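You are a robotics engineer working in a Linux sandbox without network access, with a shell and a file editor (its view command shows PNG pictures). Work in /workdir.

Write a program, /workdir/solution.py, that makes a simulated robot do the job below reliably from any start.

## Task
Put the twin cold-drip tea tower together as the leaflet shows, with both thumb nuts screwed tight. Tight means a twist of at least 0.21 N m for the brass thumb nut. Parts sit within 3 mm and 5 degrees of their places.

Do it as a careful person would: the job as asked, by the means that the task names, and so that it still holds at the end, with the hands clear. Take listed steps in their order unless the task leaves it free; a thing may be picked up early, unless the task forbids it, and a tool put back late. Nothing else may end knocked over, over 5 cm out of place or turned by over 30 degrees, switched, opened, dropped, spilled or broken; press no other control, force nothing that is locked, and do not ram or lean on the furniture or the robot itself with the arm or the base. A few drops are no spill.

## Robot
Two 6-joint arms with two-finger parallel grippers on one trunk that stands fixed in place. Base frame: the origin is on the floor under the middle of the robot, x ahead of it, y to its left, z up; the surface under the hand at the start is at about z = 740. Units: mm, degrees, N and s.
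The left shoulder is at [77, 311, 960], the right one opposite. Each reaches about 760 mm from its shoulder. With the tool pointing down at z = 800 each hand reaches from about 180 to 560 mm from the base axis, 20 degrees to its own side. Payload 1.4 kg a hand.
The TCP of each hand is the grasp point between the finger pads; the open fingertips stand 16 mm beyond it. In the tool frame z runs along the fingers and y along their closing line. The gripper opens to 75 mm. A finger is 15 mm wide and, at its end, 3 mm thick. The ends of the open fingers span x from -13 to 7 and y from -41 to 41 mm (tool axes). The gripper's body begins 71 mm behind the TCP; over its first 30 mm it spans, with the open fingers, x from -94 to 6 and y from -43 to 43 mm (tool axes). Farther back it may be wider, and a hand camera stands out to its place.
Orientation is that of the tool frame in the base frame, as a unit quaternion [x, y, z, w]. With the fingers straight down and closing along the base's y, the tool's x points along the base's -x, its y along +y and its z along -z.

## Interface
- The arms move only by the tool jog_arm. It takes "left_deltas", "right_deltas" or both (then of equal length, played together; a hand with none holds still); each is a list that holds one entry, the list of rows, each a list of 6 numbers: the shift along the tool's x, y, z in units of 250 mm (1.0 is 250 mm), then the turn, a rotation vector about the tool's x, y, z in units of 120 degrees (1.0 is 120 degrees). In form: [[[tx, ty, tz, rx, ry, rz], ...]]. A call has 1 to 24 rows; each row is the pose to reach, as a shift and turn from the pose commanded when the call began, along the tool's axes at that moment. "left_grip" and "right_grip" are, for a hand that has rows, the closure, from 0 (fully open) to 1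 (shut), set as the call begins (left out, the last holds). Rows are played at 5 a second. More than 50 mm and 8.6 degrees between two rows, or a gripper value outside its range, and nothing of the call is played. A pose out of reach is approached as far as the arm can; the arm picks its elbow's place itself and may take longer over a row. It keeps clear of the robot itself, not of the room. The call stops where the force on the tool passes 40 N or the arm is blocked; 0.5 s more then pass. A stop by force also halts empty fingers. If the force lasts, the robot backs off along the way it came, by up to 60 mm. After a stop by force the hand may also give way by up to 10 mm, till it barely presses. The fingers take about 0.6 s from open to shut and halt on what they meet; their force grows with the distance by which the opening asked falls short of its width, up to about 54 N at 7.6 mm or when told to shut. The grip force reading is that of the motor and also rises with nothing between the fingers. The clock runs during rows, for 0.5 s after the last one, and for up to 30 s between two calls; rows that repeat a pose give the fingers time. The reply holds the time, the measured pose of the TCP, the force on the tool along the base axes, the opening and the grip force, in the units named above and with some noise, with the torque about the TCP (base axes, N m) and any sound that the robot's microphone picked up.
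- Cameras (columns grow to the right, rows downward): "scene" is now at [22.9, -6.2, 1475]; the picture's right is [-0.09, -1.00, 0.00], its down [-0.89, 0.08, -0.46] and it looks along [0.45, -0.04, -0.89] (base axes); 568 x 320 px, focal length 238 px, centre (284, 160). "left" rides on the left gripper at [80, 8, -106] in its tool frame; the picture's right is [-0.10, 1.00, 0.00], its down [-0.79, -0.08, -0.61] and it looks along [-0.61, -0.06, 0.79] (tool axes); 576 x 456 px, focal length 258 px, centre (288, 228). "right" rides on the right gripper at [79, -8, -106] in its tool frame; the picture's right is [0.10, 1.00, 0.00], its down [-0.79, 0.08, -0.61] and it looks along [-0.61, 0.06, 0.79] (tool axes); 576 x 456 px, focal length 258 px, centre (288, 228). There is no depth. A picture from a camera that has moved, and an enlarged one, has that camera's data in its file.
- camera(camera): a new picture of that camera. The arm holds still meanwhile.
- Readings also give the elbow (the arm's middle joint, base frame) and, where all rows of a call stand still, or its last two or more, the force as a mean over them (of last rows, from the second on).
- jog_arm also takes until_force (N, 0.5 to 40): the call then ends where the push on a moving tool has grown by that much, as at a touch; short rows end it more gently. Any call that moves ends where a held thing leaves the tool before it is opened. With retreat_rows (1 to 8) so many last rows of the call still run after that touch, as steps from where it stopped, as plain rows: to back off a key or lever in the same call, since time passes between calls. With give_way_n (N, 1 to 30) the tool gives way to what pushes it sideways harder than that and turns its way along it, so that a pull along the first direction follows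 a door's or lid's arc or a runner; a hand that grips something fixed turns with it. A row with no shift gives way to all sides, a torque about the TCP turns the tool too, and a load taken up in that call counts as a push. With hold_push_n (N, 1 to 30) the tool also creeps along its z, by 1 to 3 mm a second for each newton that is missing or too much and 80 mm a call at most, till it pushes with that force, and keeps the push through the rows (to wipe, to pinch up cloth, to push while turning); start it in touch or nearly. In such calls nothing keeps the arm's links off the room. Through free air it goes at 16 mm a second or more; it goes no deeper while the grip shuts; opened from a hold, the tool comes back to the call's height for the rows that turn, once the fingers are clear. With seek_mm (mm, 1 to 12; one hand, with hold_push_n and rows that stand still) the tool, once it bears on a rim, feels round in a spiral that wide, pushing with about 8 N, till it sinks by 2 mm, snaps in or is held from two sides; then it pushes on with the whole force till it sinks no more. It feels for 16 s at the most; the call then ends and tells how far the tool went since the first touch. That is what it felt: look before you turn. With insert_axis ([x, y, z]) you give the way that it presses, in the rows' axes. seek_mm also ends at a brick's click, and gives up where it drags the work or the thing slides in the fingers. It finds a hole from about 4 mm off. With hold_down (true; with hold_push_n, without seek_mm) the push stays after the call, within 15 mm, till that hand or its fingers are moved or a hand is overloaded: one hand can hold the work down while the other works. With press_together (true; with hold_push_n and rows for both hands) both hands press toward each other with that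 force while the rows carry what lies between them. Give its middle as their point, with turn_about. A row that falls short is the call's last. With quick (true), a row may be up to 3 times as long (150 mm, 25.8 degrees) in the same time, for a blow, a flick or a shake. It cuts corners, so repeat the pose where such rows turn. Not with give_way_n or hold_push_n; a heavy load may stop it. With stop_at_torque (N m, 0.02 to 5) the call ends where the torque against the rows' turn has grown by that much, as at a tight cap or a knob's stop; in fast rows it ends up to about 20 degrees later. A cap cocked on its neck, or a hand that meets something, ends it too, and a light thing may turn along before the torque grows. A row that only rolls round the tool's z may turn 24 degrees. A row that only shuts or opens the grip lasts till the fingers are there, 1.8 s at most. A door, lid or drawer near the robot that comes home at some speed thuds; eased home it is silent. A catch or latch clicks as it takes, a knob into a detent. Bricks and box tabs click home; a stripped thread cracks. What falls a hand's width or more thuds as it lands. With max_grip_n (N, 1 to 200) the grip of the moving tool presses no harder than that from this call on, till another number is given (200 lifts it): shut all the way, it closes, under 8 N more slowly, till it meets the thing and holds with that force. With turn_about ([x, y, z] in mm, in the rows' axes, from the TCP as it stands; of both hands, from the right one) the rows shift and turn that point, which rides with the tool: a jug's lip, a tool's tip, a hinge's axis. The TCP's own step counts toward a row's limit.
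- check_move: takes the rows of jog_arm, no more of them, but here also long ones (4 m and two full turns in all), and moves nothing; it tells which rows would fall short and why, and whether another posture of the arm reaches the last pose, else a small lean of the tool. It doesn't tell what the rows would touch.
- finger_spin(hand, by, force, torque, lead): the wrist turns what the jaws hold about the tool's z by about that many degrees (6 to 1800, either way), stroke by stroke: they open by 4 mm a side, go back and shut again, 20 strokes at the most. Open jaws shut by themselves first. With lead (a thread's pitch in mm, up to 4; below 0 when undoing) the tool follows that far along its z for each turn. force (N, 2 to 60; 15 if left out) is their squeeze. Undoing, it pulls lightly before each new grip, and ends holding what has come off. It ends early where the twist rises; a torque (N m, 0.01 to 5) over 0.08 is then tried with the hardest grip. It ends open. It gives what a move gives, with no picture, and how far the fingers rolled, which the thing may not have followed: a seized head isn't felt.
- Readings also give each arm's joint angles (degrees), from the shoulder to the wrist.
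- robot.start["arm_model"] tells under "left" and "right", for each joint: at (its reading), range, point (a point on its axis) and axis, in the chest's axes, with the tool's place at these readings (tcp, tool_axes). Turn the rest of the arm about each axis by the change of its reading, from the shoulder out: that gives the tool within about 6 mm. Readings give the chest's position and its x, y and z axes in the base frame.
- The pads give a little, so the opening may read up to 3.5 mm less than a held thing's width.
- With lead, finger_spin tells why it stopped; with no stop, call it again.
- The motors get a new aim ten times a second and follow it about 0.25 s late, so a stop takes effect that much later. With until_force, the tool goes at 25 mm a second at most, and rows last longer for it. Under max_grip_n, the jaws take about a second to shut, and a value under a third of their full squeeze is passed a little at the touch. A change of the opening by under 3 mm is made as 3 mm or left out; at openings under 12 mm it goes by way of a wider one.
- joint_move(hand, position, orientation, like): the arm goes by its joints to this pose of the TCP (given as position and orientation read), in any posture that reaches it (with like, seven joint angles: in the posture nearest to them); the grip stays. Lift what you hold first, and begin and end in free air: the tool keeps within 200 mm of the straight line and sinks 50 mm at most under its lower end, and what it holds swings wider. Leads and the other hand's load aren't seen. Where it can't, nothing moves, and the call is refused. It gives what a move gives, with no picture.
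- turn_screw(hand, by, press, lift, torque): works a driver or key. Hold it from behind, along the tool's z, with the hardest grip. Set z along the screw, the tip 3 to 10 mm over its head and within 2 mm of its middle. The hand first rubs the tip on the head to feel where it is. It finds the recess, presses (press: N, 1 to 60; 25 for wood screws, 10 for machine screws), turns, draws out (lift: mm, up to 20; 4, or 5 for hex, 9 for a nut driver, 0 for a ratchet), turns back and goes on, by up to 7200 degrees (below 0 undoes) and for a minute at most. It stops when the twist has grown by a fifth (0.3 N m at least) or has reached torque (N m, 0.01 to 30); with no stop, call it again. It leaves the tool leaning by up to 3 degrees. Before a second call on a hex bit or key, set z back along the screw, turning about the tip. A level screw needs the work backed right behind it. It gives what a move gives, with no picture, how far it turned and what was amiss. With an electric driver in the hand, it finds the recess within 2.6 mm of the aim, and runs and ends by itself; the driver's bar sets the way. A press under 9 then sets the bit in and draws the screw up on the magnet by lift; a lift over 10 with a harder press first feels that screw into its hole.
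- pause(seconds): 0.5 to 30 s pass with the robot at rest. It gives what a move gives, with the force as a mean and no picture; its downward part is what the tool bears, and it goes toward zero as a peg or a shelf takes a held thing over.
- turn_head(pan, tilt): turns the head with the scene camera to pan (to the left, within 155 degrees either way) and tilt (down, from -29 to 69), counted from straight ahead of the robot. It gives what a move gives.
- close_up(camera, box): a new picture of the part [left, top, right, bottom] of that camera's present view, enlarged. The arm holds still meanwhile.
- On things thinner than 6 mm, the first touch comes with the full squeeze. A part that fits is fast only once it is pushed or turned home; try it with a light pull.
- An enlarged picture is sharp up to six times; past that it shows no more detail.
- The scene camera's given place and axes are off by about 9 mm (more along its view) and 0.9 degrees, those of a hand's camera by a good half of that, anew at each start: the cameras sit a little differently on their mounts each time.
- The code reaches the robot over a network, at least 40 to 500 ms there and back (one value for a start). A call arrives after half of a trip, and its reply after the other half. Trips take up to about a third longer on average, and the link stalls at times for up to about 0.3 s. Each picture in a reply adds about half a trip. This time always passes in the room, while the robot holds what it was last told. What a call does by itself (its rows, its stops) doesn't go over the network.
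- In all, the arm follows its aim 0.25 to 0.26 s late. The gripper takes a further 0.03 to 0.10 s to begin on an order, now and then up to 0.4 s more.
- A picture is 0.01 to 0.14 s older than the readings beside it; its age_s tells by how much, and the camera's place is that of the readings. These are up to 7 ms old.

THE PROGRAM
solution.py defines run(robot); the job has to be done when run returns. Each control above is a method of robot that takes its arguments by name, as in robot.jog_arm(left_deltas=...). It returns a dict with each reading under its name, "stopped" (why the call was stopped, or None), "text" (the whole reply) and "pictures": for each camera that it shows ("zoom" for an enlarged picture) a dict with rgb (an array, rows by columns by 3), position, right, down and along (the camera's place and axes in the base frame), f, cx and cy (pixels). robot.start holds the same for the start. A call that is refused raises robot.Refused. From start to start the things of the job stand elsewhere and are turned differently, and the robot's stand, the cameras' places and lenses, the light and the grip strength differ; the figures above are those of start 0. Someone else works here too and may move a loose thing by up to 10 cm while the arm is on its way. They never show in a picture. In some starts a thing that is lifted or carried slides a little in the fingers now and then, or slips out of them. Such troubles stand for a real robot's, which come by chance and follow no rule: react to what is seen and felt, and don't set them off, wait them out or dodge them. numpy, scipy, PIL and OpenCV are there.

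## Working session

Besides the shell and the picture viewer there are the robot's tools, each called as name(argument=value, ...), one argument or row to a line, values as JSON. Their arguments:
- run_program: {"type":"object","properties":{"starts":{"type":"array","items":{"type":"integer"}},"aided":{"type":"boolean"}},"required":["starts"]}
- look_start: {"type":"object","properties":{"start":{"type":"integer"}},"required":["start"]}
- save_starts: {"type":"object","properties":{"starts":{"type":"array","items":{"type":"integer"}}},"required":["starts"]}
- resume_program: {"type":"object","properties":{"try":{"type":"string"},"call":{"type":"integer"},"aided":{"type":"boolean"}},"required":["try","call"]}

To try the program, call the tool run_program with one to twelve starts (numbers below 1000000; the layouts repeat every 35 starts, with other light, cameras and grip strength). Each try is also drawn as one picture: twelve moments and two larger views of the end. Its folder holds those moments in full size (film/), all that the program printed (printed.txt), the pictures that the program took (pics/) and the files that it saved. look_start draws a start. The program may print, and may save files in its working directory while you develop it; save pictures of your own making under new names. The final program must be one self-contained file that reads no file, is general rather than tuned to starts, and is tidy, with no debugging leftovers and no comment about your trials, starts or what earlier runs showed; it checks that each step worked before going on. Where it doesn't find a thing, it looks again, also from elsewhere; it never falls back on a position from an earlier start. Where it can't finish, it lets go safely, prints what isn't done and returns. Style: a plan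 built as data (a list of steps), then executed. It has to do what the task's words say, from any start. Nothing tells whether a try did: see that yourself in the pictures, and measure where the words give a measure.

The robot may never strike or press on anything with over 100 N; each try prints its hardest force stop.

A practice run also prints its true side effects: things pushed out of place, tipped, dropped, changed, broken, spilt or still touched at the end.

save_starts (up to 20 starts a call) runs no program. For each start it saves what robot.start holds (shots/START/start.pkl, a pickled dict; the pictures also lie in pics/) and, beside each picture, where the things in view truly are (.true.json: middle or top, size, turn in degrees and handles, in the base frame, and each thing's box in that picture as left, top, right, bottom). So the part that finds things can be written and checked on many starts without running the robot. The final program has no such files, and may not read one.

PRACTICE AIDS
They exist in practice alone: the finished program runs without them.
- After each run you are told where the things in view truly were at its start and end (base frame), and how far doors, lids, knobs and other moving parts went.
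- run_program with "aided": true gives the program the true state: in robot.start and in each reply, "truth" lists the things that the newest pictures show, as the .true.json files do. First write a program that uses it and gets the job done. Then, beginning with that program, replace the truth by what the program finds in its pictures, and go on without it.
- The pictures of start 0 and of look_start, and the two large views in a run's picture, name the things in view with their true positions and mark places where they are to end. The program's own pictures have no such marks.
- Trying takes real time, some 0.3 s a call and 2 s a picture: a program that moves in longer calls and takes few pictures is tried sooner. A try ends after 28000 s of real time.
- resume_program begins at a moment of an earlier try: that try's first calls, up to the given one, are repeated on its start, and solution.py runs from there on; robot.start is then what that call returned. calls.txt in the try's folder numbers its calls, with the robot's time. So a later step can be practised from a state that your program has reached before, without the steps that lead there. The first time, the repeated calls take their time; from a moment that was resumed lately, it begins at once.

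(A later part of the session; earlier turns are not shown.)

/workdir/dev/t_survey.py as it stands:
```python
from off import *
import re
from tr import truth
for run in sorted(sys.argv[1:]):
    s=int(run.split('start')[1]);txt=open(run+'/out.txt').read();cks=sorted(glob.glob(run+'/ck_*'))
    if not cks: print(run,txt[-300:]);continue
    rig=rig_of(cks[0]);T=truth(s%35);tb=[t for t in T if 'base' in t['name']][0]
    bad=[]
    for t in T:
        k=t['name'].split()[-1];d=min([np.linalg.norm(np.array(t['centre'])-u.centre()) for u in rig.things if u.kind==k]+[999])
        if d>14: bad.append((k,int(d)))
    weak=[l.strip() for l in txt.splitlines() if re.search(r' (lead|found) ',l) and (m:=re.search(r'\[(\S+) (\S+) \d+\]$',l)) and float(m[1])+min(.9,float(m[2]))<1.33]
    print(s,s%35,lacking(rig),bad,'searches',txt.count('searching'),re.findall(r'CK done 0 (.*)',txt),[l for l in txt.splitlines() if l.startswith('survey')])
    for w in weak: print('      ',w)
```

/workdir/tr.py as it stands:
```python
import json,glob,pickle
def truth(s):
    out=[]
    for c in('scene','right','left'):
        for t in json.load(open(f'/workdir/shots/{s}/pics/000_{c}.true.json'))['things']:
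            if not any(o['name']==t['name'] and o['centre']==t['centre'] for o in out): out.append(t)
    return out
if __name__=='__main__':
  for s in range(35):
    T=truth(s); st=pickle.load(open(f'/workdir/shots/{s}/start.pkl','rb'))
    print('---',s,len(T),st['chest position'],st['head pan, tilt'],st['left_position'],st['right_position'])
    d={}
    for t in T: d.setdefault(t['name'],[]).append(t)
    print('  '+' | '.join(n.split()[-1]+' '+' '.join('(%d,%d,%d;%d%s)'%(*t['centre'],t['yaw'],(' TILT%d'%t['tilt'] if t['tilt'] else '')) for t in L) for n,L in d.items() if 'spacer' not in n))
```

run_program(
  starts=[117,118,119,120,121,122,123,124,125,126,127,128],
  aided=true,
)

```text
start 117: the program ran to its end; ended at 165 s after 71 calls; force stops 0; side effects: none; picture: runs/029_start117/film.png
truly, at the start (base frame, mm): slate tower base middle [375.0, -119.0, 872.0], turned -87.0 degrees; walnut shelf middle [258.0, 186.0, 758.0], turned -95.0 degrees; walnut shelf middle [347.0, 178.0, 758.0], turned -95.0 degrees; bamboo spacer middle [439.0, 267.0, 798.0], turned -78.0 degrees; bamboo spacer middle [464.0, 150.0, 798.0], turned -78.0 degrees; glass flask middle [236.0, -308.0, 779.0], turned -133.0 degrees; amber leaf chamber middle [590.0, -570.0, 776.0], turned 156.0 degrees; steel filter middle [241.0, -186.0, 774.0], turned 136.0 degrees; blue water tank middle [511.0, -176.0, 786.0], turned 127.0 degrees; walnut lid middle [314.0, -634.0, 749.0], turned -15.0 degrees; drip needle middle [523.0, 163.0, 790.0], turned -78.0 degrees; bamboo spacer middle [452.0, 209.0, 798.0], turned -78.0 degrees; bamboo spacer middle [477.0, 91.0, 798.0], turned -78.0 degrees; glass flask middle [276.0, -535.0, 779.0], turned -153.0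 degrees; amber leaf chamber middle [395.0, -621.0, 776.0], turned 161.0 degrees; steel filter middle [240.0, -403.0, 774.0], turned 162.0 degrees
truly, at the end (base frame, mm): slate tower base middle [375.0, -119.0, 872.0], turned -87.0 degrees; walnut shelf middle [258.0, 186.0, 758.0], turned -95.0 degrees; walnut shelf middle [347.0, 178.0, 758.0], turned -95.0 degrees; bamboo spacer middle [439.0, 267.0, 798.0], turned -78.0 degrees; bamboo spacer middle [464.0, 150.0, 798.0], turned -78.0 degrees; glass flask middle [236.0, -308.0, 779.0], turned -133.0 degrees; amber leaf chamber middle [590.0, -570.0, 776.0], turned 156.0 degrees; steel filter middle [241.0, -186.0, 774.0], turned 136.0 degrees; blue water tank middle [511.0, -176.0, 786.0], turned 127.0 degrees; walnut lid middle [314.0, -634.0, 749.0], turned -15.0 degrees; drip needle middle [523.0, 163.0, 790.0], turned -78.0 degrees; bamboo spacer middle [452.0, 209.0, 798.0], turned -78.0 degrees; bamboo spacer middle [477.0, 91.0, 798.0], turned -78.0 degrees; glass flask middle [276.0, -535.0, 779.0], turned -153.0 degrees; amber leaf chamber middle [395.0, -621.0, 776.0], turned 161.0 degrees; steel filter middle [240.0, -403.0, 774.0], turned 162.0 degrees

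start 118: the program ran to its end; ended at 240 s after 90 calls; force stops 0; side effects: none; picture: runs/029_start118/film.png
truly, at the start (base frame, mm): slate tower base middle [321.0, -54.0, 872.0], turned -39.0 degrees; walnut shelf middle [189.0, 239.0, 758.0], turned -84.0 degrees; walnut shelf middle [278.0, 249.0, 758.0], turned -84.0 degrees; bamboo spacer middle [386.0, 317.0, 798.0], turned -96.0 degrees; bamboo spacer middle [373.0, 198.0, 798.0], turned -96.0 degrees; glass flask middle [308.0, -251.0, 779.0], turned 141.0 degrees; amber leaf chamber middle [330.0, -511.0, 776.0], turned -90.0 degrees; steel filter middle [183.0, -269.0, 774.0], turned 70.0 degrees; blue water tank middle [323.0, -382.0, 774.0], turned 93.0 degrees; walnut lid middle [245.0, -516.0, 749.0], turned -27.0 degrees; drip needle middle [433.0, 191.0, 790.0], turned -96.0 degrees; bamboo spacer middle [380.0, 257.0, 798.0], turned -96.0 degrees; bamboo spacer middle [367.0, 138.0, 798.0], turned -96.0 degrees; glass flask middle [242.0, -383.0, 779.0], turned -137.0 degrees; blue water tank middle [499.0, -415.0, 786.0], turned -90.0 degrees; walnut lid middle [558.0, -254.0, 749.0], turned 161.0 degrees
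truly, at the end (base frame, mm): slate tower base middle [321.0, -54.0, 872.0], turned -39.0 degrees; walnut shelf middle [189.0, 239.0, 758.0], turned -84.0 degrees; walnut shelf middle [278.0, 249.0, 758.0], turned -84.0 degrees; bamboo spacer middle [386.0, 317.0, 798.0], turned -96.0 degrees; bamboo spacer middle [373.0, 198.0, 798.0], turned -96.0 degrees; glass flask middle [308.0, -251.0, 779.0], turned 141.0 degrees; amber leaf chamber middle [330.0, -511.0, 776.0], turned -90.0 degrees; steel filter middle [183.0, -269.0, 774.0], turned 70.0 degrees; blue water tank middle [323.0, -382.0, 774.0], turned 93.0 degrees; walnut lid middle [245.0, -516.0, 749.0], turned -27.0 degrees; drip needle middle [433.0, 191.0, 790.0], turned -96.0 degrees; bamboo spacer middle [380.0, 257.0, 798.0], turned -96.0 degrees; bamboo spacer middle [367.0, 138.0, 798.0], turned -96.0 degrees; glass flask middle [242.0, -383.0, 779.0], turned -137.0 degrees; amber leaf chamber middle [410.0, -645.0, 776.0], turned 172.0 degrees; steel filter middle [286.0, -620.0, 774.0], turned -162.0 degrees

start 119: the program ran to its end; ended at 185 s after 74 calls; force stops 0; side effects: none; picture: runs/029_start119/film.png
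truly, at the start (base frame, mm): slate tower base middle [350.0, -140.0, 872.0], turned -90.0 degrees; walnut shelf middle [269.0, 188.0, 758.0], turned -84.0 degrees; walnut shelf middle [359.0, 197.0, 758.0], turned -84.0 degrees; bamboo spacer middle [453.0, 274.0, 798.0], turned -93.0 degrees; bamboo spacer middle [447.0, 154.0, 798.0], turned -93.0 degrees; glass flask middle [518.0, -385.0, 779.0], turned -92.0 degrees; amber leaf chamber middle [573.0, -468.0, 776.0], turned 82.0 degrees; steel filter middle [181.0, -287.0, 774.0], turned -133.0 degrees; blue water tank middle [504.0, -290.0, 786.0], turned 102.0 degrees; walnut lid middle [227.0, -443.0, 749.0], turned -151.0 degrees; bamboo spacer middle [450.0, 214.0, 798.0], turned -93.0 degrees; bamboo spacer middle [444.0, 94.0, 798.0], turned -93.0 degrees; glass flask middle [324.0, -422.0, 779.0], turned 62.0 degrees; amber leaf chamber middle [488.0, -518.0, 776.0], turned 72.0 degrees; steel filter middle [199.0, -108.0, 774.0], turned -165.0 degrees; blue water tank middle [484.0, -88.0, 786.0], turned -98.0 degrees
truly, at the end (base frame, mm): slate tower base middle [350.0, -140.0, 872.0], turned -90.0 degrees; walnut shelf middle [269.0, 188.0, 758.0], turned -84.0 degrees; walnut shelf middle [359.0, 197.0, 758.0], turned -84.0 degrees; bamboo spacer middle [453.0, 274.0, 798.0], turned -93.0 degrees; bamboo spacer middle [447.0, 154.0, 798.0], turned -93.0 degrees; glass flask middle [518.0, -385.0, 779.0], turned -92.0 degrees; amber leaf chamber middle [573.0, -468.0, 776.0], turned 82.0 degrees; steel filter middle [181.0, -287.0, 774.0], turned -133.0 degrees; blue water tank middle [504.0, -290.0, 786.0], turned 102.0 degrees; walnut lid middle [227.0, -443.0, 749.0], turned -151.0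 degrees; bamboo spacer middle [450.0, 214.0, 798.0], turned -93.0 degrees; bamboo spacer middle [444.0, 94.0, 798.0], turned -93.0 degrees; glass flask middle [324.0, -422.0, 779.0], turned 62.0 degrees; amber leaf chamber middle [488.0, -518.0, 776.0], turned 72.0 degrees; steel filter middle [199.0, -108.0, 774.0], turned -165.0 degrees; blue water tank middle [484.0, -88.0, 786.0], turned -98.0 degrees

start 120: the program ran to its end; ended at 178 s after 69 calls; force stops 0; side effects: none; picture: runs/029_start120/film.png
truly, at the start (base frame, mm): slate tower base middle [450.0, -90.0, 872.0], turned -90.0 degrees; walnut shelf middle [277.0, 228.0, 758.0], turned -96.0 degrees; walnut shelf middle [366.0, 219.0, 758.0], turned -96.0 degrees; bamboo spacer middle [451.0, 322.0, 798.0], turned -87.0 degrees; bamboo spacer middle [458.0, 202.0, 798.0], turned -87.0 degrees; glass flask middle [279.0, -269.0, 779.0], turned 94.0 degrees; amber leaf chamber middle [314.0, -582.0, 776.0], turned -105.0 degrees; steel filter middle [297.0, -9.0, 774.0], turned -103.0 degrees; blue water tank middle [610.0, -57.0, 786.0], turned -21.0 degrees; walnut lid middle [296.0, -429.0, 749.0], turned -13.0 degrees; drip needle middle [518.0, 206.0, 790.0], turned -87.0 degrees; bamboo spacer middle [455.0, 262.0, 798.0], turned -87.0 degrees; bamboo spacer middle [462.0, 142.0, 798.0], turned -87.0 degrees; glass flask middle [406.0, -292.0, 779.0], turned -119.0 degrees; steel filter middle [301.0, -134.0, 774.0], turned 77.0 degrees; blue water tank middle [619.0, -275.0, 786.0], turned -77.0 degrees
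truly, at the end (base frame, mm): slate tower base middle [450.0, -90.0, 872.0], turned -90.0 degrees; walnut shelf middle [277.0, 228.0, 758.0], turned -96.0 degrees; walnut shelf middle [366.0, 219.0, 758.0], turned -96.0 degrees; bamboo spacer middle [451.0, 322.0, 798.0], turned -87.0 degrees; bamboo spacer middle [458.0, 202.0, 798.0], turned -87.0 degrees; glass flask middle [279.0, -269.0, 779.0], turned 94.0 degrees; amber leaf chamber middle [314.0, -582.0, 776.0], turned -105.0 degrees; steel filter middle [297.0, -9.0, 774.0], turned -103.0 degrees; blue water tank middle [610.0, -57.0, 786.0], turned -21.0 degrees; walnut lid middle [296.0, -429.0, 749.0], turned -13.0 degrees; drip needle middle [518.0, 206.0, 790.0], turned -87.0 degrees; bamboo spacer middle [455.0, 262.0, 798.0], turned -87.0 degrees; bamboo spacer middle [462.0, 142.0, 798.0], turned -87.0 degrees; glass flask middle [406.0, -292.0, 779.0], turned -119.0 degrees; amber leaf chamber middle [488.0, -622.0, 776.0], turned 0.0 degrees; steel filter middle [301.0, -134.0, 774.0], turned 77.0 degrees

start 121: the program ran to its end; ended at 211 s after 91 calls; force stops 0; side effects: none; picture: runs/029_start121/film.png
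truly, at the start (base frame, mm): slate tower base middle [355.0, -81.0, 872.0], turned -84.0 degrees; walnut shelf middle [215.0, 213.0, 758.0], turned -91.0 degrees; walnut shelf middle [305.0, 211.0, 758.0], turned -91.0 degrees; bamboo spacer middle [424.0, 331.0, 798.0], turned -87.0 degrees; bamboo spacer middle [429.0, 212.0, 798.0], turned -87.0 degrees; glass flask middle [225.0, -68.0, 779.0], turned -30.0 degrees; amber leaf chamber middle [501.0, -335.0, 776.0], turned -20.0 degrees; steel filter middle [335.0, -267.0, 774.0], turned -153.0 degrees; blue water tank middle [295.0, -543.0, 786.0], turned 26.0 degrees; walnut lid middle [198.0, -549.0, 749.0], turned 105.0 degrees; drip needle middle [489.0, 214.0, 790.0], turned -87.0 degrees; bamboo spacer middle [426.0, 271.0, 798.0], turned -87.0 degrees; bamboo spacer middle [432.0, 152.0, 798.0], turned -87.0 degrees; glass flask middle [470.0, -605.0, 779.0], turned -92.0 degrees; amber leaf chamber middle [291.0, -430.0, 776.0], turned 21.0 degrees; steel filter middle [186.0, -250.0, 774.0], turned -64.0 degrees
truly, at the end (base frame, mm): slate tower base middle [355.0, -81.0, 872.0], turned -84.0 degrees; walnut shelf middle [215.0, 213.0, 758.0], turned -91.0 degrees; walnut shelf middle [305.0, 211.0, 758.0], turned -91.0 degrees; bamboo spacer middle [424.0, 331.0, 798.0], turned -87.0 degrees; bamboo spacer middle [429.0, 212.0, 798.0], turned -87.0 degrees; glass flask middle [225.0, -68.0, 779.0], turned -30.0 degrees; amber leaf chamber middle [501.0, -335.0, 776.0], turned -20.0 degrees; steel filter middle [335.0, -267.0, 774.0], turned -153.0 degrees; blue water tank middle [295.0, -543.0, 786.0], turned 26.0 degrees; walnut lid middle [198.0, -549.0, 749.0], turned 105.0 degrees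; drip needle middle [489.0, 214.0, 790.0], turned -87.0 degrees; bamboo spacer middle [426.0, 271.0, 798.0], turned -87.0 degrees; bamboo spacer middle [432.0, 152.0, 798.0], turned -87.0 degrees; glass flask middle [470.0, -605.0, 779.0], turned -92.0 degrees; amber leaf chamber middle [291.0, -430.0, 776.0], turned 21.0 degrees; steel filter middle [186.0, -250.0, 774.0], turned -64.0 degrees

start 122: the program ran to its end; ended at 133 s after 69 calls; force stops 0; side effects: none; picture: runs/029_start122/film.png
truly, at the start (base frame, mm): slate tower base middle [458.0, 9.0, 872.0], turned -87.0 degrees; walnut shelf middle [279.0, 335.0, 758.0], turned -81.0 degrees; walnut shelf middle [368.0, 349.0, 758.0], turned -81.0 degrees; bamboo spacer middle [462.0, 391.0, 798.0], turned -89.0 degrees; bamboo spacer middle [464.0, 271.0, 798.0], turned -89.0 degrees; glass flask middle [311.0, -123.0, 779.0], turned -149.0 degrees; amber leaf chamber middle [684.0, -355.0, 776.0], turned 83.0 degrees; steel filter middle [435.0, -189.0, 774.0], turned -118.0 degrees; blue water tank middle [284.0, -16.0, 786.0], turned 26.0 degrees; walnut lid middle [337.0, -256.0, 749.0], turned -81.0 degrees; drip needle middle [524.0, 272.0, 790.0], turned -89.0 degrees; bamboo spacer middle [463.0, 331.0, 798.0], turned -89.0 degrees; bamboo spacer middle [465.0, 211.0, 798.0], turned -89.0 degrees; glass flask middle [594.0, -12.0, 779.0], turned -35.0 degrees; amber leaf chamber middle [257.0, -434.0, 776.0], turned -13.0 degrees; steel filter middle [302.0, -513.0, 774.0], turned 22.0 degrees
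truly, at the end (base frame, mm): slate tower base middle [458.0, 9.0, 872.0], turned -87.0 degrees; walnut shelf middle [279.0, 335.0, 758.0], turned -81.0 degrees; walnut shelf middle [368.0, 349.0, 758.0], turned -81.0 degrees; bamboo spacer middle [462.0, 391.0, 798.0], turned -89.0 degrees; bamboo spacer middle [464.0, 271.0, 798.0], turned -89.0 degrees; glass flask middle [311.0, -123.0, 779.0], turned -149.0 degrees; amber leaf chamber middle [684.0, -355.0, 776.0], turned 83.0 degrees; steel filter middle [435.0, -189.0, 774.0], turned -118.0 degrees; blue water tank middle [284.0, -16.0, 786.0], turned 26.0 degrees; walnut lid middle [337.0, -256.0, 749.0], turned -81.0 degrees; drip needle middle [524.0, 272.0, 790.0], turned -89.0 degrees; bamboo spacer middle [463.0, 331.0, 798.0], turned -89.0 degrees; bamboo spacer middle [465.0, 211.0, 798.0], turned -89.0 degrees; glass flask middle [594.0, -12.0, 779.0], turned -35.0 degrees; amber leaf chamber middle [257.0, -434.0, 776.0], turned -13.0 degrees; steel filter middle [302.0, -513.0, 774.0], turned 22.0 degrees

start 123: the program ran to its end; ended at 172 s after 68 calls; force stops 0; side effects: none; picture: runs/029_start123/film.png
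truly, at the start (base frame, mm): slate tower base middle [421.0, 3.0, 872.0], turned -159.0 degrees; walnut shelf middle [240.0, 266.0, 758.0], turned -95.0 degrees; walnut shelf middle [329.0, 258.0, 758.0], turned -95.0 degrees; bamboo spacer middle [486.0, 373.0, 798.0], turned -104.0 degrees; bamboo spacer middle [457.0, 256.0, 798.0], turned -104.0 degrees; glass flask middle [344.0, -501.0, 779.0], turned 100.0 degrees; amber leaf chamber middle [229.0, -160.0, 776.0], turned 92.0 degrees; steel filter middle [555.0, -182.0, 774.0], turned -167.0 degrees; blue water tank middle [392.0, -222.0, 786.0], turned -13.0 degrees; walnut lid middle [236.0, -331.0, 749.0], turned -133.0 degrees; drip needle middle [515.0, 242.0, 790.0], turned -104.0 degrees; bamboo spacer middle [471.0, 314.0, 798.0], turned -104.0 degrees; bamboo spacer middle [442.0, 198.0, 798.0], turned -104.0 degrees; glass flask middle [345.0, -320.0, 779.0], turned 124.0 degrees; amber leaf chamber middle [423.0, -581.0, 776.0], turned -168.0 degrees; steel filter middle [236.0, -233.0, 774.0], turned 29.0 degrees
truly, at the end (base frame, mm): slate tower base middle [421.0, 3.0, 872.0], turned -159.0 degrees; walnut shelf middle [240.0, 266.0, 758.0], turned -95.0 degrees; walnut shelf middle [329.0, 258.0, 758.0], turned -95.0 degrees; bamboo spacer middle [486.0, 373.0, 798.0], turned -104.0 degrees; bamboo spacer middle [457.0, 256.0, 798.0], turned -104.0 degrees; glass flask middle [344.0, -501.0, 779.0], turned 100.0 degrees; amber leaf chamber middle [229.0, -160.0, 776.0], turned 92.0 degrees; steel filter middle [555.0, -182.0, 774.0], turned -167.0 degrees; blue water tank middle [392.0, -222.0, 786.0], turned -13.0 degrees; walnut lid middle [236.0, -331.0, 749.0], turned -133.0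 degrees; drip needle middle [515.0, 242.0, 790.0], turned -104.0 degrees; bamboo spacer middle [471.0, 314.0, 798.0], turned -104.0 degrees; bamboo spacer middle [442.0, 198.0, 798.0], turned -104.0 degrees; glass flask middle [345.0, -320.0, 779.0], turned 124.0 degrees; amber leaf chamber middle [423.0, -581.0, 776.0], turned -168.0 degrees; steel filter middle [236.0, -233.0, 774.0], turned 29.0 degrees

start 124: the program ran to its end; ended at 147 s after 66 calls; force stops 0; side effects: none; picture: runs/029_start124/film.png
truly, at the start (base frame, mm): slate tower base middle [440.0, -42.0, 872.0], turned -25.0 degrees; walnut shelf middle [207.0, 211.0, 758.0], turned -90.0 degrees; walnut shelf middle [297.0, 211.0, 758.0], turned -90.0 degrees; bamboo spacer middle [488.0, 355.0, 798.0], turned -115.0 degrees; bamboo spacer middle [437.0, 246.0, 798.0], turned -115.0 degrees; glass flask middle [298.0, -289.0, 779.0], turned 45.0 degrees; amber leaf chamber middle [468.0, -209.0, 776.0], turned -163.0 degrees; steel filter middle [397.0, -351.0, 774.0], turned 170.0 degrees; blue water tank middle [575.0, -346.0, 786.0], turned 92.0 degrees; walnut lid middle [238.0, -491.0, 749.0], turned -72.0 degrees; drip needle middle [492.0, 221.0, 790.0], turned -115.0 degrees; bamboo spacer middle [463.0, 300.0, 798.0], turned -115.0 degrees; bamboo spacer middle [412.0, 191.0, 798.0], turned -115.0 degrees; amber leaf chamber middle [383.0, -259.0, 776.0], turned -100.0 degrees; steel filter middle [221.0, -387.0, 774.0], turned -121.0 degrees; blue water tank middle [330.0, -402.0, 786.0], turned 5.0 degrees
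truly, at the end (base frame, mm): slate tower base middle [440.0, -42.0, 872.0], turned -25.0 degrees; walnut shelf middle [207.0, 211.0, 758.0], turned -90.0 degrees; walnut shelf middle [297.0, 211.0, 758.0], turned -90.0 degrees; bamboo spacer middle [488.0, 355.0, 798.0], turned -115.0 degrees; bamboo spacer middle [437.0, 246.0, 798.0], turned -115.0 degrees; glass flask middle [298.0, -289.0, 779.0], turned 45.0 degrees; amber leaf chamber middle [468.0, -209.0, 776.0], turned -163.0 degrees; steel filter middle [397.0, -351.0, 774.0], turned 170.0 degrees; blue water tank middle [575.0, -346.0, 786.0], turned 92.0 degrees; walnut lid middle [238.0, -491.0, 749.0], turned -72.0 degrees; drip needle middle [492.0, 221.0, 790.0], turned -115.0 degrees; bamboo spacer middle [463.0, 300.0, 798.0], turned -115.0 degrees; bamboo spacer middle [412.0, 191.0, 798.0], turned -115.0 degrees; glass flask middle [378.0, -625.0, 779.0], turned -134.0 degrees; amber leaf chamber middle [383.0, -259.0, 776.0], turned -100.0 degrees; steel filter middle [221.0, -387.0, 774.0], turned -121.0 degrees

start 125: the program ran to its end; ended at 137 s after 62 calls; force stops 0; side effects: none; picture: runs/029_start125/film.png
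truly, at the start (base frame, mm): slate tower base middle [490.0, -31.0, 872.0], turned -17.0 degrees; walnut shelf middle [309.0, 215.0, 758.0], turned -89.0 degrees; walnut shelf middle [399.0, 217.0, 758.0], turned -89.0 degrees; bamboo spacer middle [519.0, 311.0, 798.0], turned -97.0 degrees; bamboo spacer middle [506.0, 192.0, 798.0], turned -97.0 degrees; glass flask middle [530.0, -183.0, 779.0], turned -152.0 degrees; amber leaf chamber middle [598.0, -625.0, 776.0], turned -179.0 degrees; steel filter middle [318.0, -393.0, 774.0], turned -90.0 degrees; blue water tank middle [430.0, -621.0, 786.0], turned 108.0 degrees; walnut lid middle [331.0, -554.0, 749.0], turned 71.0 degrees; bamboo spacer middle [512.0, 252.0, 798.0], turned -97.0 degrees; bamboo spacer middle [499.0, 132.0, 798.0], turned -97.0 degrees; glass flask middle [367.0, -260.0, 779.0], turned 51.0 degrees; amber leaf chamber middle [602.0, -508.0, 767.0], turned -17.0 degrees; steel filter middle [616.0, -232.0, 774.0], turned 43.0 degrees; blue water tank middle [605.0, -420.0, 786.0], turned 143.0 degrees
truly, at the end (base frame, mm): slate tower base middle [490.0, -31.0, 872.0], turned -17.0 degrees; walnut shelf middle [309.0, 215.0, 758.0], turned -89.0 degrees; walnut shelf middle [399.0, 217.0, 758.0], turned -89.0 degrees; bamboo spacer middle [519.0, 311.0, 798.0], turned -97.0 degrees; bamboo spacer middle [506.0, 192.0, 798.0], turned -97.0 degrees; glass flask middle [530.0, -183.0, 779.0], turned -152.0 degrees; amber leaf chamber middle [598.0, -625.0, 776.0], turned -179.0 degrees; steel filter middle [318.0, -393.0, 774.0], turned -90.0 degrees; blue water tank middle [430.0, -621.0, 786.0], turned 108.0 degrees; walnut lid middle [331.0, -554.0, 749.0], turned 71.0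 degrees; drip needle middle [565.0, 185.0, 790.0], turned -97.0 degrees; bamboo spacer middle [512.0, 252.0, 798.0], turned -97.0 degrees; bamboo spacer middle [499.0, 132.0, 798.0], turned -97.0 degrees; glass flask middle [367.0, -260.0, 779.0], turned 51.0 degrees; amber leaf chamber middle [602.0, -508.0, 767.0], turned -17.0 degrees; steel filter middle [616.0, -232.0, 774.0], turned 43.0 degrees

start 126: the program ran to its end; ended at 190 s after 76 calls; force stops 0; side effects: none; picture: runs/029_start126/film.png
truly, at the start (base frame, mm): slate tower base middle [343.0, -34.0, 872.0], turned -89.0 degrees; walnut shelf middle [268.0, 272.0, 758.0], turned -92.0 degrees; walnut shelf middle [545.0, 404.0, 746.0], turned 84.0 degrees; bamboo spacer middle [363.0, 390.0, 798.0], turned -89.0 degrees; bamboo spacer middle [366.0, 270.0, 798.0], turned -89.0 degrees; glass flask middle [213.0, 59.0, 779.0], turned -59.0 degrees; amber leaf chamber middle [471.0, -148.0, 776.0], turned 132.0 degrees; steel filter middle [319.0, -413.0, 774.0], turned 175.0 degrees; blue water tank middle [469.0, -40.0, 786.0], turned 152.0 degrees; walnut lid middle [245.0, -309.0, 749.0], turned -57.0 degrees; bamboo spacer middle [365.0, 330.0, 798.0], turned -89.0 degrees; bamboo spacer middle [367.0, 210.0, 798.0], turned -89.0 degrees; glass flask middle [413.0, -558.0, 779.0], turned 19.0 degrees; amber leaf chamber middle [232.0, -451.0, 776.0], turned -175.0 degrees; steel filter middle [193.0, -87.0, 774.0], turned -109.0 degrees; blue water tank middle [525.0, -265.0, 786.0], turned -1.0 degrees
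truly, at the end (base frame, mm): slate tower base middle [343.0, -34.0, 872.0], turned -89.0 degrees; walnut shelf middle [268.0, 272.0, 758.0], turned -92.0 degrees; walnut shelf middle [545.0, 404.0, 746.0], turned 84.0 degrees; bamboo spacer middle [363.0, 390.0, 798.0], turned -89.0 degrees; bamboo spacer middle [366.0, 270.0, 798.0], turned -89.0 degrees; glass flask middle [213.0, 59.0, 779.0], turned -59.0 degrees; amber leaf chamber middle [471.0, -148.0, 776.0], turned 132.0 degrees; steel filter middle [319.0, -413.0, 774.0], turned 175.0 degrees; blue water tank middle [469.0, -40.0, 786.0], turned 152.0 degrees; walnut lid middle [245.0, -309.0, 749.0], turned -57.0 degrees; bamboo spacer middle [365.0, 330.0, 798.0], turned -89.0 degrees; bamboo spacer middle [367.0, 210.0, 798.0], turned -89.0 degrees; glass flask middle [413.0, -558.0, 779.0], turned 19.0 degrees; amber leaf chamber middle [232.0, -451.0, 776.0], turned -175.0 degrees; steel filter middle [193.0, -87.0, 774.0], turned -109.0 degrees; blue water tank middle [525.0, -265.0, 786.0], turned -1.0 degrees

start 127: the program ran to its end; ended at 188 s after 71 calls; force stops 0; side effects: none; picture: runs/029_start127/film.png
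truly, at the start (base frame, mm): slate tower base middle [328.0, 47.0, 872.0], turned 91.0 degrees; walnut shelf middle [239.0, 342.0, 758.0], turned -85.0 degrees; walnut shelf middle [329.0, 350.0, 758.0], turned -85.0 degrees; bamboo spacer middle [477.0, 492.0, 798.0], turned -107.0 degrees; bamboo spacer middle [442.0, 377.0, 798.0], turned -107.0 degrees; glass flask middle [381.0, -262.0, 779.0], turned 107.0 degrees; amber leaf chamber middle [466.0, -60.0, 776.0], turned -102.0 degrees; steel filter middle [209.0, 54.0, 774.0], turned -112.0 degrees; blue water tank middle [609.0, -382.0, 786.0], turned 155.0 degrees; walnut lid middle [257.0, -315.0, 749.0], turned -91.0 degrees; drip needle middle [499.0, 360.0, 790.0], turned -107.0 degrees; bamboo spacer middle [460.0, 435.0, 798.0], turned -107.0 degrees; bamboo spacer middle [424.0, 320.0, 798.0], turned -107.0 degrees; glass flask middle [263.0, -173.0, 779.0], turned 88.0 degrees; amber leaf chamber middle [477.0, -508.0, 776.0], turned -71.0 degrees; steel filter middle [227.0, -245.0, 774.0], turned 93.0 degrees
truly, at the end (base frame, mm): slate tower base middle [328.0, 47.0, 872.0], turned 91.0 degrees; walnut shelf middle [239.0, 342.0, 758.0], turned -85.0 degrees; walnut shelf middle [329.0, 350.0, 758.0], turned -85.0 degrees; bamboo spacer middle [477.0, 492.0, 798.0], turned -107.0 degrees; bamboo spacer middle [442.0, 377.0, 798.0], turned -107.0 degrees; glass flask middle [381.0, -262.0, 779.0], turned 107.0 degrees; amber leaf chamber middle [466.0, -60.0, 776.0], turned -102.0 degrees; steel filter middle [209.0, 54.0, 774.0], turned -112.0 degrees; blue water tank middle [609.0, -382.0, 786.0], turned 155.0 degrees; walnut lid middle [257.0, -315.0, 749.0], turned -91.0 degrees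; drip needle middle [499.0, 360.0, 790.0], turned -107.0 degrees; bamboo spacer middle [460.0, 435.0, 798.0], turned -107.0 degrees; bamboo spacer middle [424.0, 320.0, 798.0], turned -107.0 degrees; glass flask middle [263.0, -173.0, 779.0], turned 88.0 degrees; amber leaf chamber middle [477.0, -508.0, 776.0], turned -71.0 degrees; steel filter middle [227.0, -245.0, 774.0], turned 93.0 degrees

start 128: the program ran to its end; ended at 141 s after 64 calls; force stops 0; side effects: none; picture: runs/029_start128/film.png
truly, at the start (base frame, mm): slate tower base middle [445.0, 65.0, 872.0], turned -162.0 degrees; walnut shelf middle [221.0, 86.0, 746.0], turned 93.0 degrees; walnut shelf middle [344.0, 368.0, 758.0], turned -78.0 degrees; bamboo spacer middle [492.0, 401.0, 798.0], turned -88.0 degrees; bamboo spacer middle [496.0, 281.0, 798.0], turned -88.0 degrees; glass flask middle [343.0, -219.0, 779.0], turned -12.0 degrees; amber leaf chamber middle [565.0, -151.0, 776.0], turned -138.0 degrees; steel filter middle [370.0, -136.0, 774.0], turned -30.0 degrees; blue water tank middle [567.0, -551.0, 786.0], turned 166.0 degrees; walnut lid middle [248.0, -372.0, 749.0], turned -103.0 degrees; drip needle middle [556.0, 282.0, 790.0], turned -88.0 degrees; bamboo spacer middle [494.0, 341.0, 798.0], turned -88.0 degrees; bamboo spacer middle [498.0, 221.0, 798.0], turned -88.0 degrees; glass flask middle [246.0, -256.0, 779.0], turned -172.0 degrees; amber leaf chamber middle [372.0, -370.0, 776.0], turned -39.0 degrees; steel filter middle [386.0, -486.0, 774.0], turned 141.0 degrees
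truly, at the end (base frame, mm): slate tower base middle [445.0, 65.0, 872.0], turned -162.0 degrees; walnut shelf middle [221.0, 86.0, 746.0], turned 93.0 degrees; walnut shelf middle [344.0, 368.0, 758.0], turned -78.0 degrees; bamboo spacer middle [492.0, 401.0, 798.0], turned -88.0 degrees; bamboo spacer middle [496.0, 281.0, 798.0], turned -88.0 degrees; glass flask middle [343.0, -219.0, 779.0], turned -12.0 degrees; amber leaf chamber middle [565.0, -151.0, 776.0], turned -138.0 degrees; steel filter middle [370.0, -136.0, 774.0], turned -30.0 degrees; blue water tank middle [567.0, -551.0, 786.0], turned 166.0 degrees; walnut lid middle [248.0, -372.0, 749.0], turned -103.0 degrees; drip needle middle [556.0, 282.0, 790.0], turned -88.0 degrees; bamboo spacer middle [494.0, 341.0, 798.0], turned -88.0 degrees; bamboo spacer middle [498.0, 221.0, 798.0], turned -88.0 degrees; glass flask middle [246.0, -256.0, 779.0], turned -172.0 degrees; amber leaf chamber middle [372.0, -370.0, 776.0], turned -39.0 degrees; steel filter middle [386.0, -486.0, 774.0], turned 141.0 degrees
```

```bash
cd /workdir; export OPENBLAS_NUM_THREADS=1; python3 dev/t_survey.py runs/029_*; for r in runs/029_*; do awk '/searching/{f=1} f&&/found|lead|searching/' $r/out.txt | head -9 | cut -c1-130 | sed "s/^/${r: -3}/"; done
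```

```text
117 12 {} [] searches 0 ['[#70 t138 real220 cpu37 210MB]'] []
118 13 {} [] searches 6 ['[#89 t240 real310 cpu47 210MB]'] []
119 14 {} [] searches 3 ['[#73 t185 real242 cpu38 211MB]'] []
120 15 {} [] searches 0 ['[#68 t148 real243 cpu36 215MB]'] []
121 16 {} [] searches 4 ['[#90 t211 real261 cpu39 211MB]'] []
122 17 {} [] searches 0 ['[#68 t110 real165 cpu34 208MB]'] []
123 18 {} [] searches 0 ['[#67 t144 real242 cpu37 212MB]'] []
124 19 {} [] searches 0 ['[#65 t126 real216 cpu35 211MB]'] []
125 20 {} [] searches 0 ['[#61 t115 real215 cpu34 212MB]'] []
126 21 {} [('shelf', 14), ('chamber', 14), ('tank', 15), ('spacer', 14)] searches 3 ['[#75 t190 real270 cpu40 212MB]'] []
127 22 {} [] searches 0 ['[#70 t158 real251 cpu37 211MB]'] []
128 23 {} [] searches 0 ['[#63 t118 real220 cpu36 214MB]'] []
118  #67 searching {'shelf': 1, 'filter': 2} [269.58 326.97 764.85]
118  #70 found shelf [187.38 241.2 758.57] 1.17 [0.78 1.06 130] 1.96
118  #70 searching {'filter': 2} [518.47 -21.57 788.3]
118  #75 searching {'filter': 2} [226.9 -478.29 755]
118  #78 found filter [279.38 -620.94 773.28] 0.32 [0.67 0.93 101] 1.63
118  #78 searching {'filter': 1} [232.33 -6.51 755]
118  #81 searching {'filter': 1} [660 0 755]
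118  #84 searching {'filter': 1} [219.26 -244 755]
118  #88 found filter [177.71 -269.09 773.31] 0.40 [0.73 0.85 121] 1.72
119  #64 searching {'filter': 1} [583.88 -374.12 788.38]
119  #67 searching {'filter': 1} [222.55 -486 755]
119  #69 searching {'filter': 1} [225.2 -230.8 755]
119  #72 found filter [179.07 -285.89 773.43] 0.07 [0.82 0.38 125] 1.53
121  #69 searching {'lid': 1, 'filter': 1} [235.17 235.8 755]
121  #72 searching {'lid': 1, 'filter': 1} [226.38 -495.86 755]
121  #77 found lid [195.34 -551.51 749.45] 0.04 [0.85 0.87 87] 2.10
121  #77 searching {'filter': 1} [234.23 1.3 755]
121  #83 searching {'filter': 1} [219.46 -231.61 755]
121  #88 found filter [184.5 -252.54 773.35] 0.37 [0.74 0.47 123] 1.38
126  #65 searching {'filter': 1} [591.57 -96.91 788.3]
126  #67 searching {'filter': 1} [222.69 -234.23 755]
126  #69 searching {'filter': 1} [237.42 -0.32 755]
126  #73 found filter [179.63 -86.12 773.37] 0.16 [0.8 0.83 63] 1.90
```

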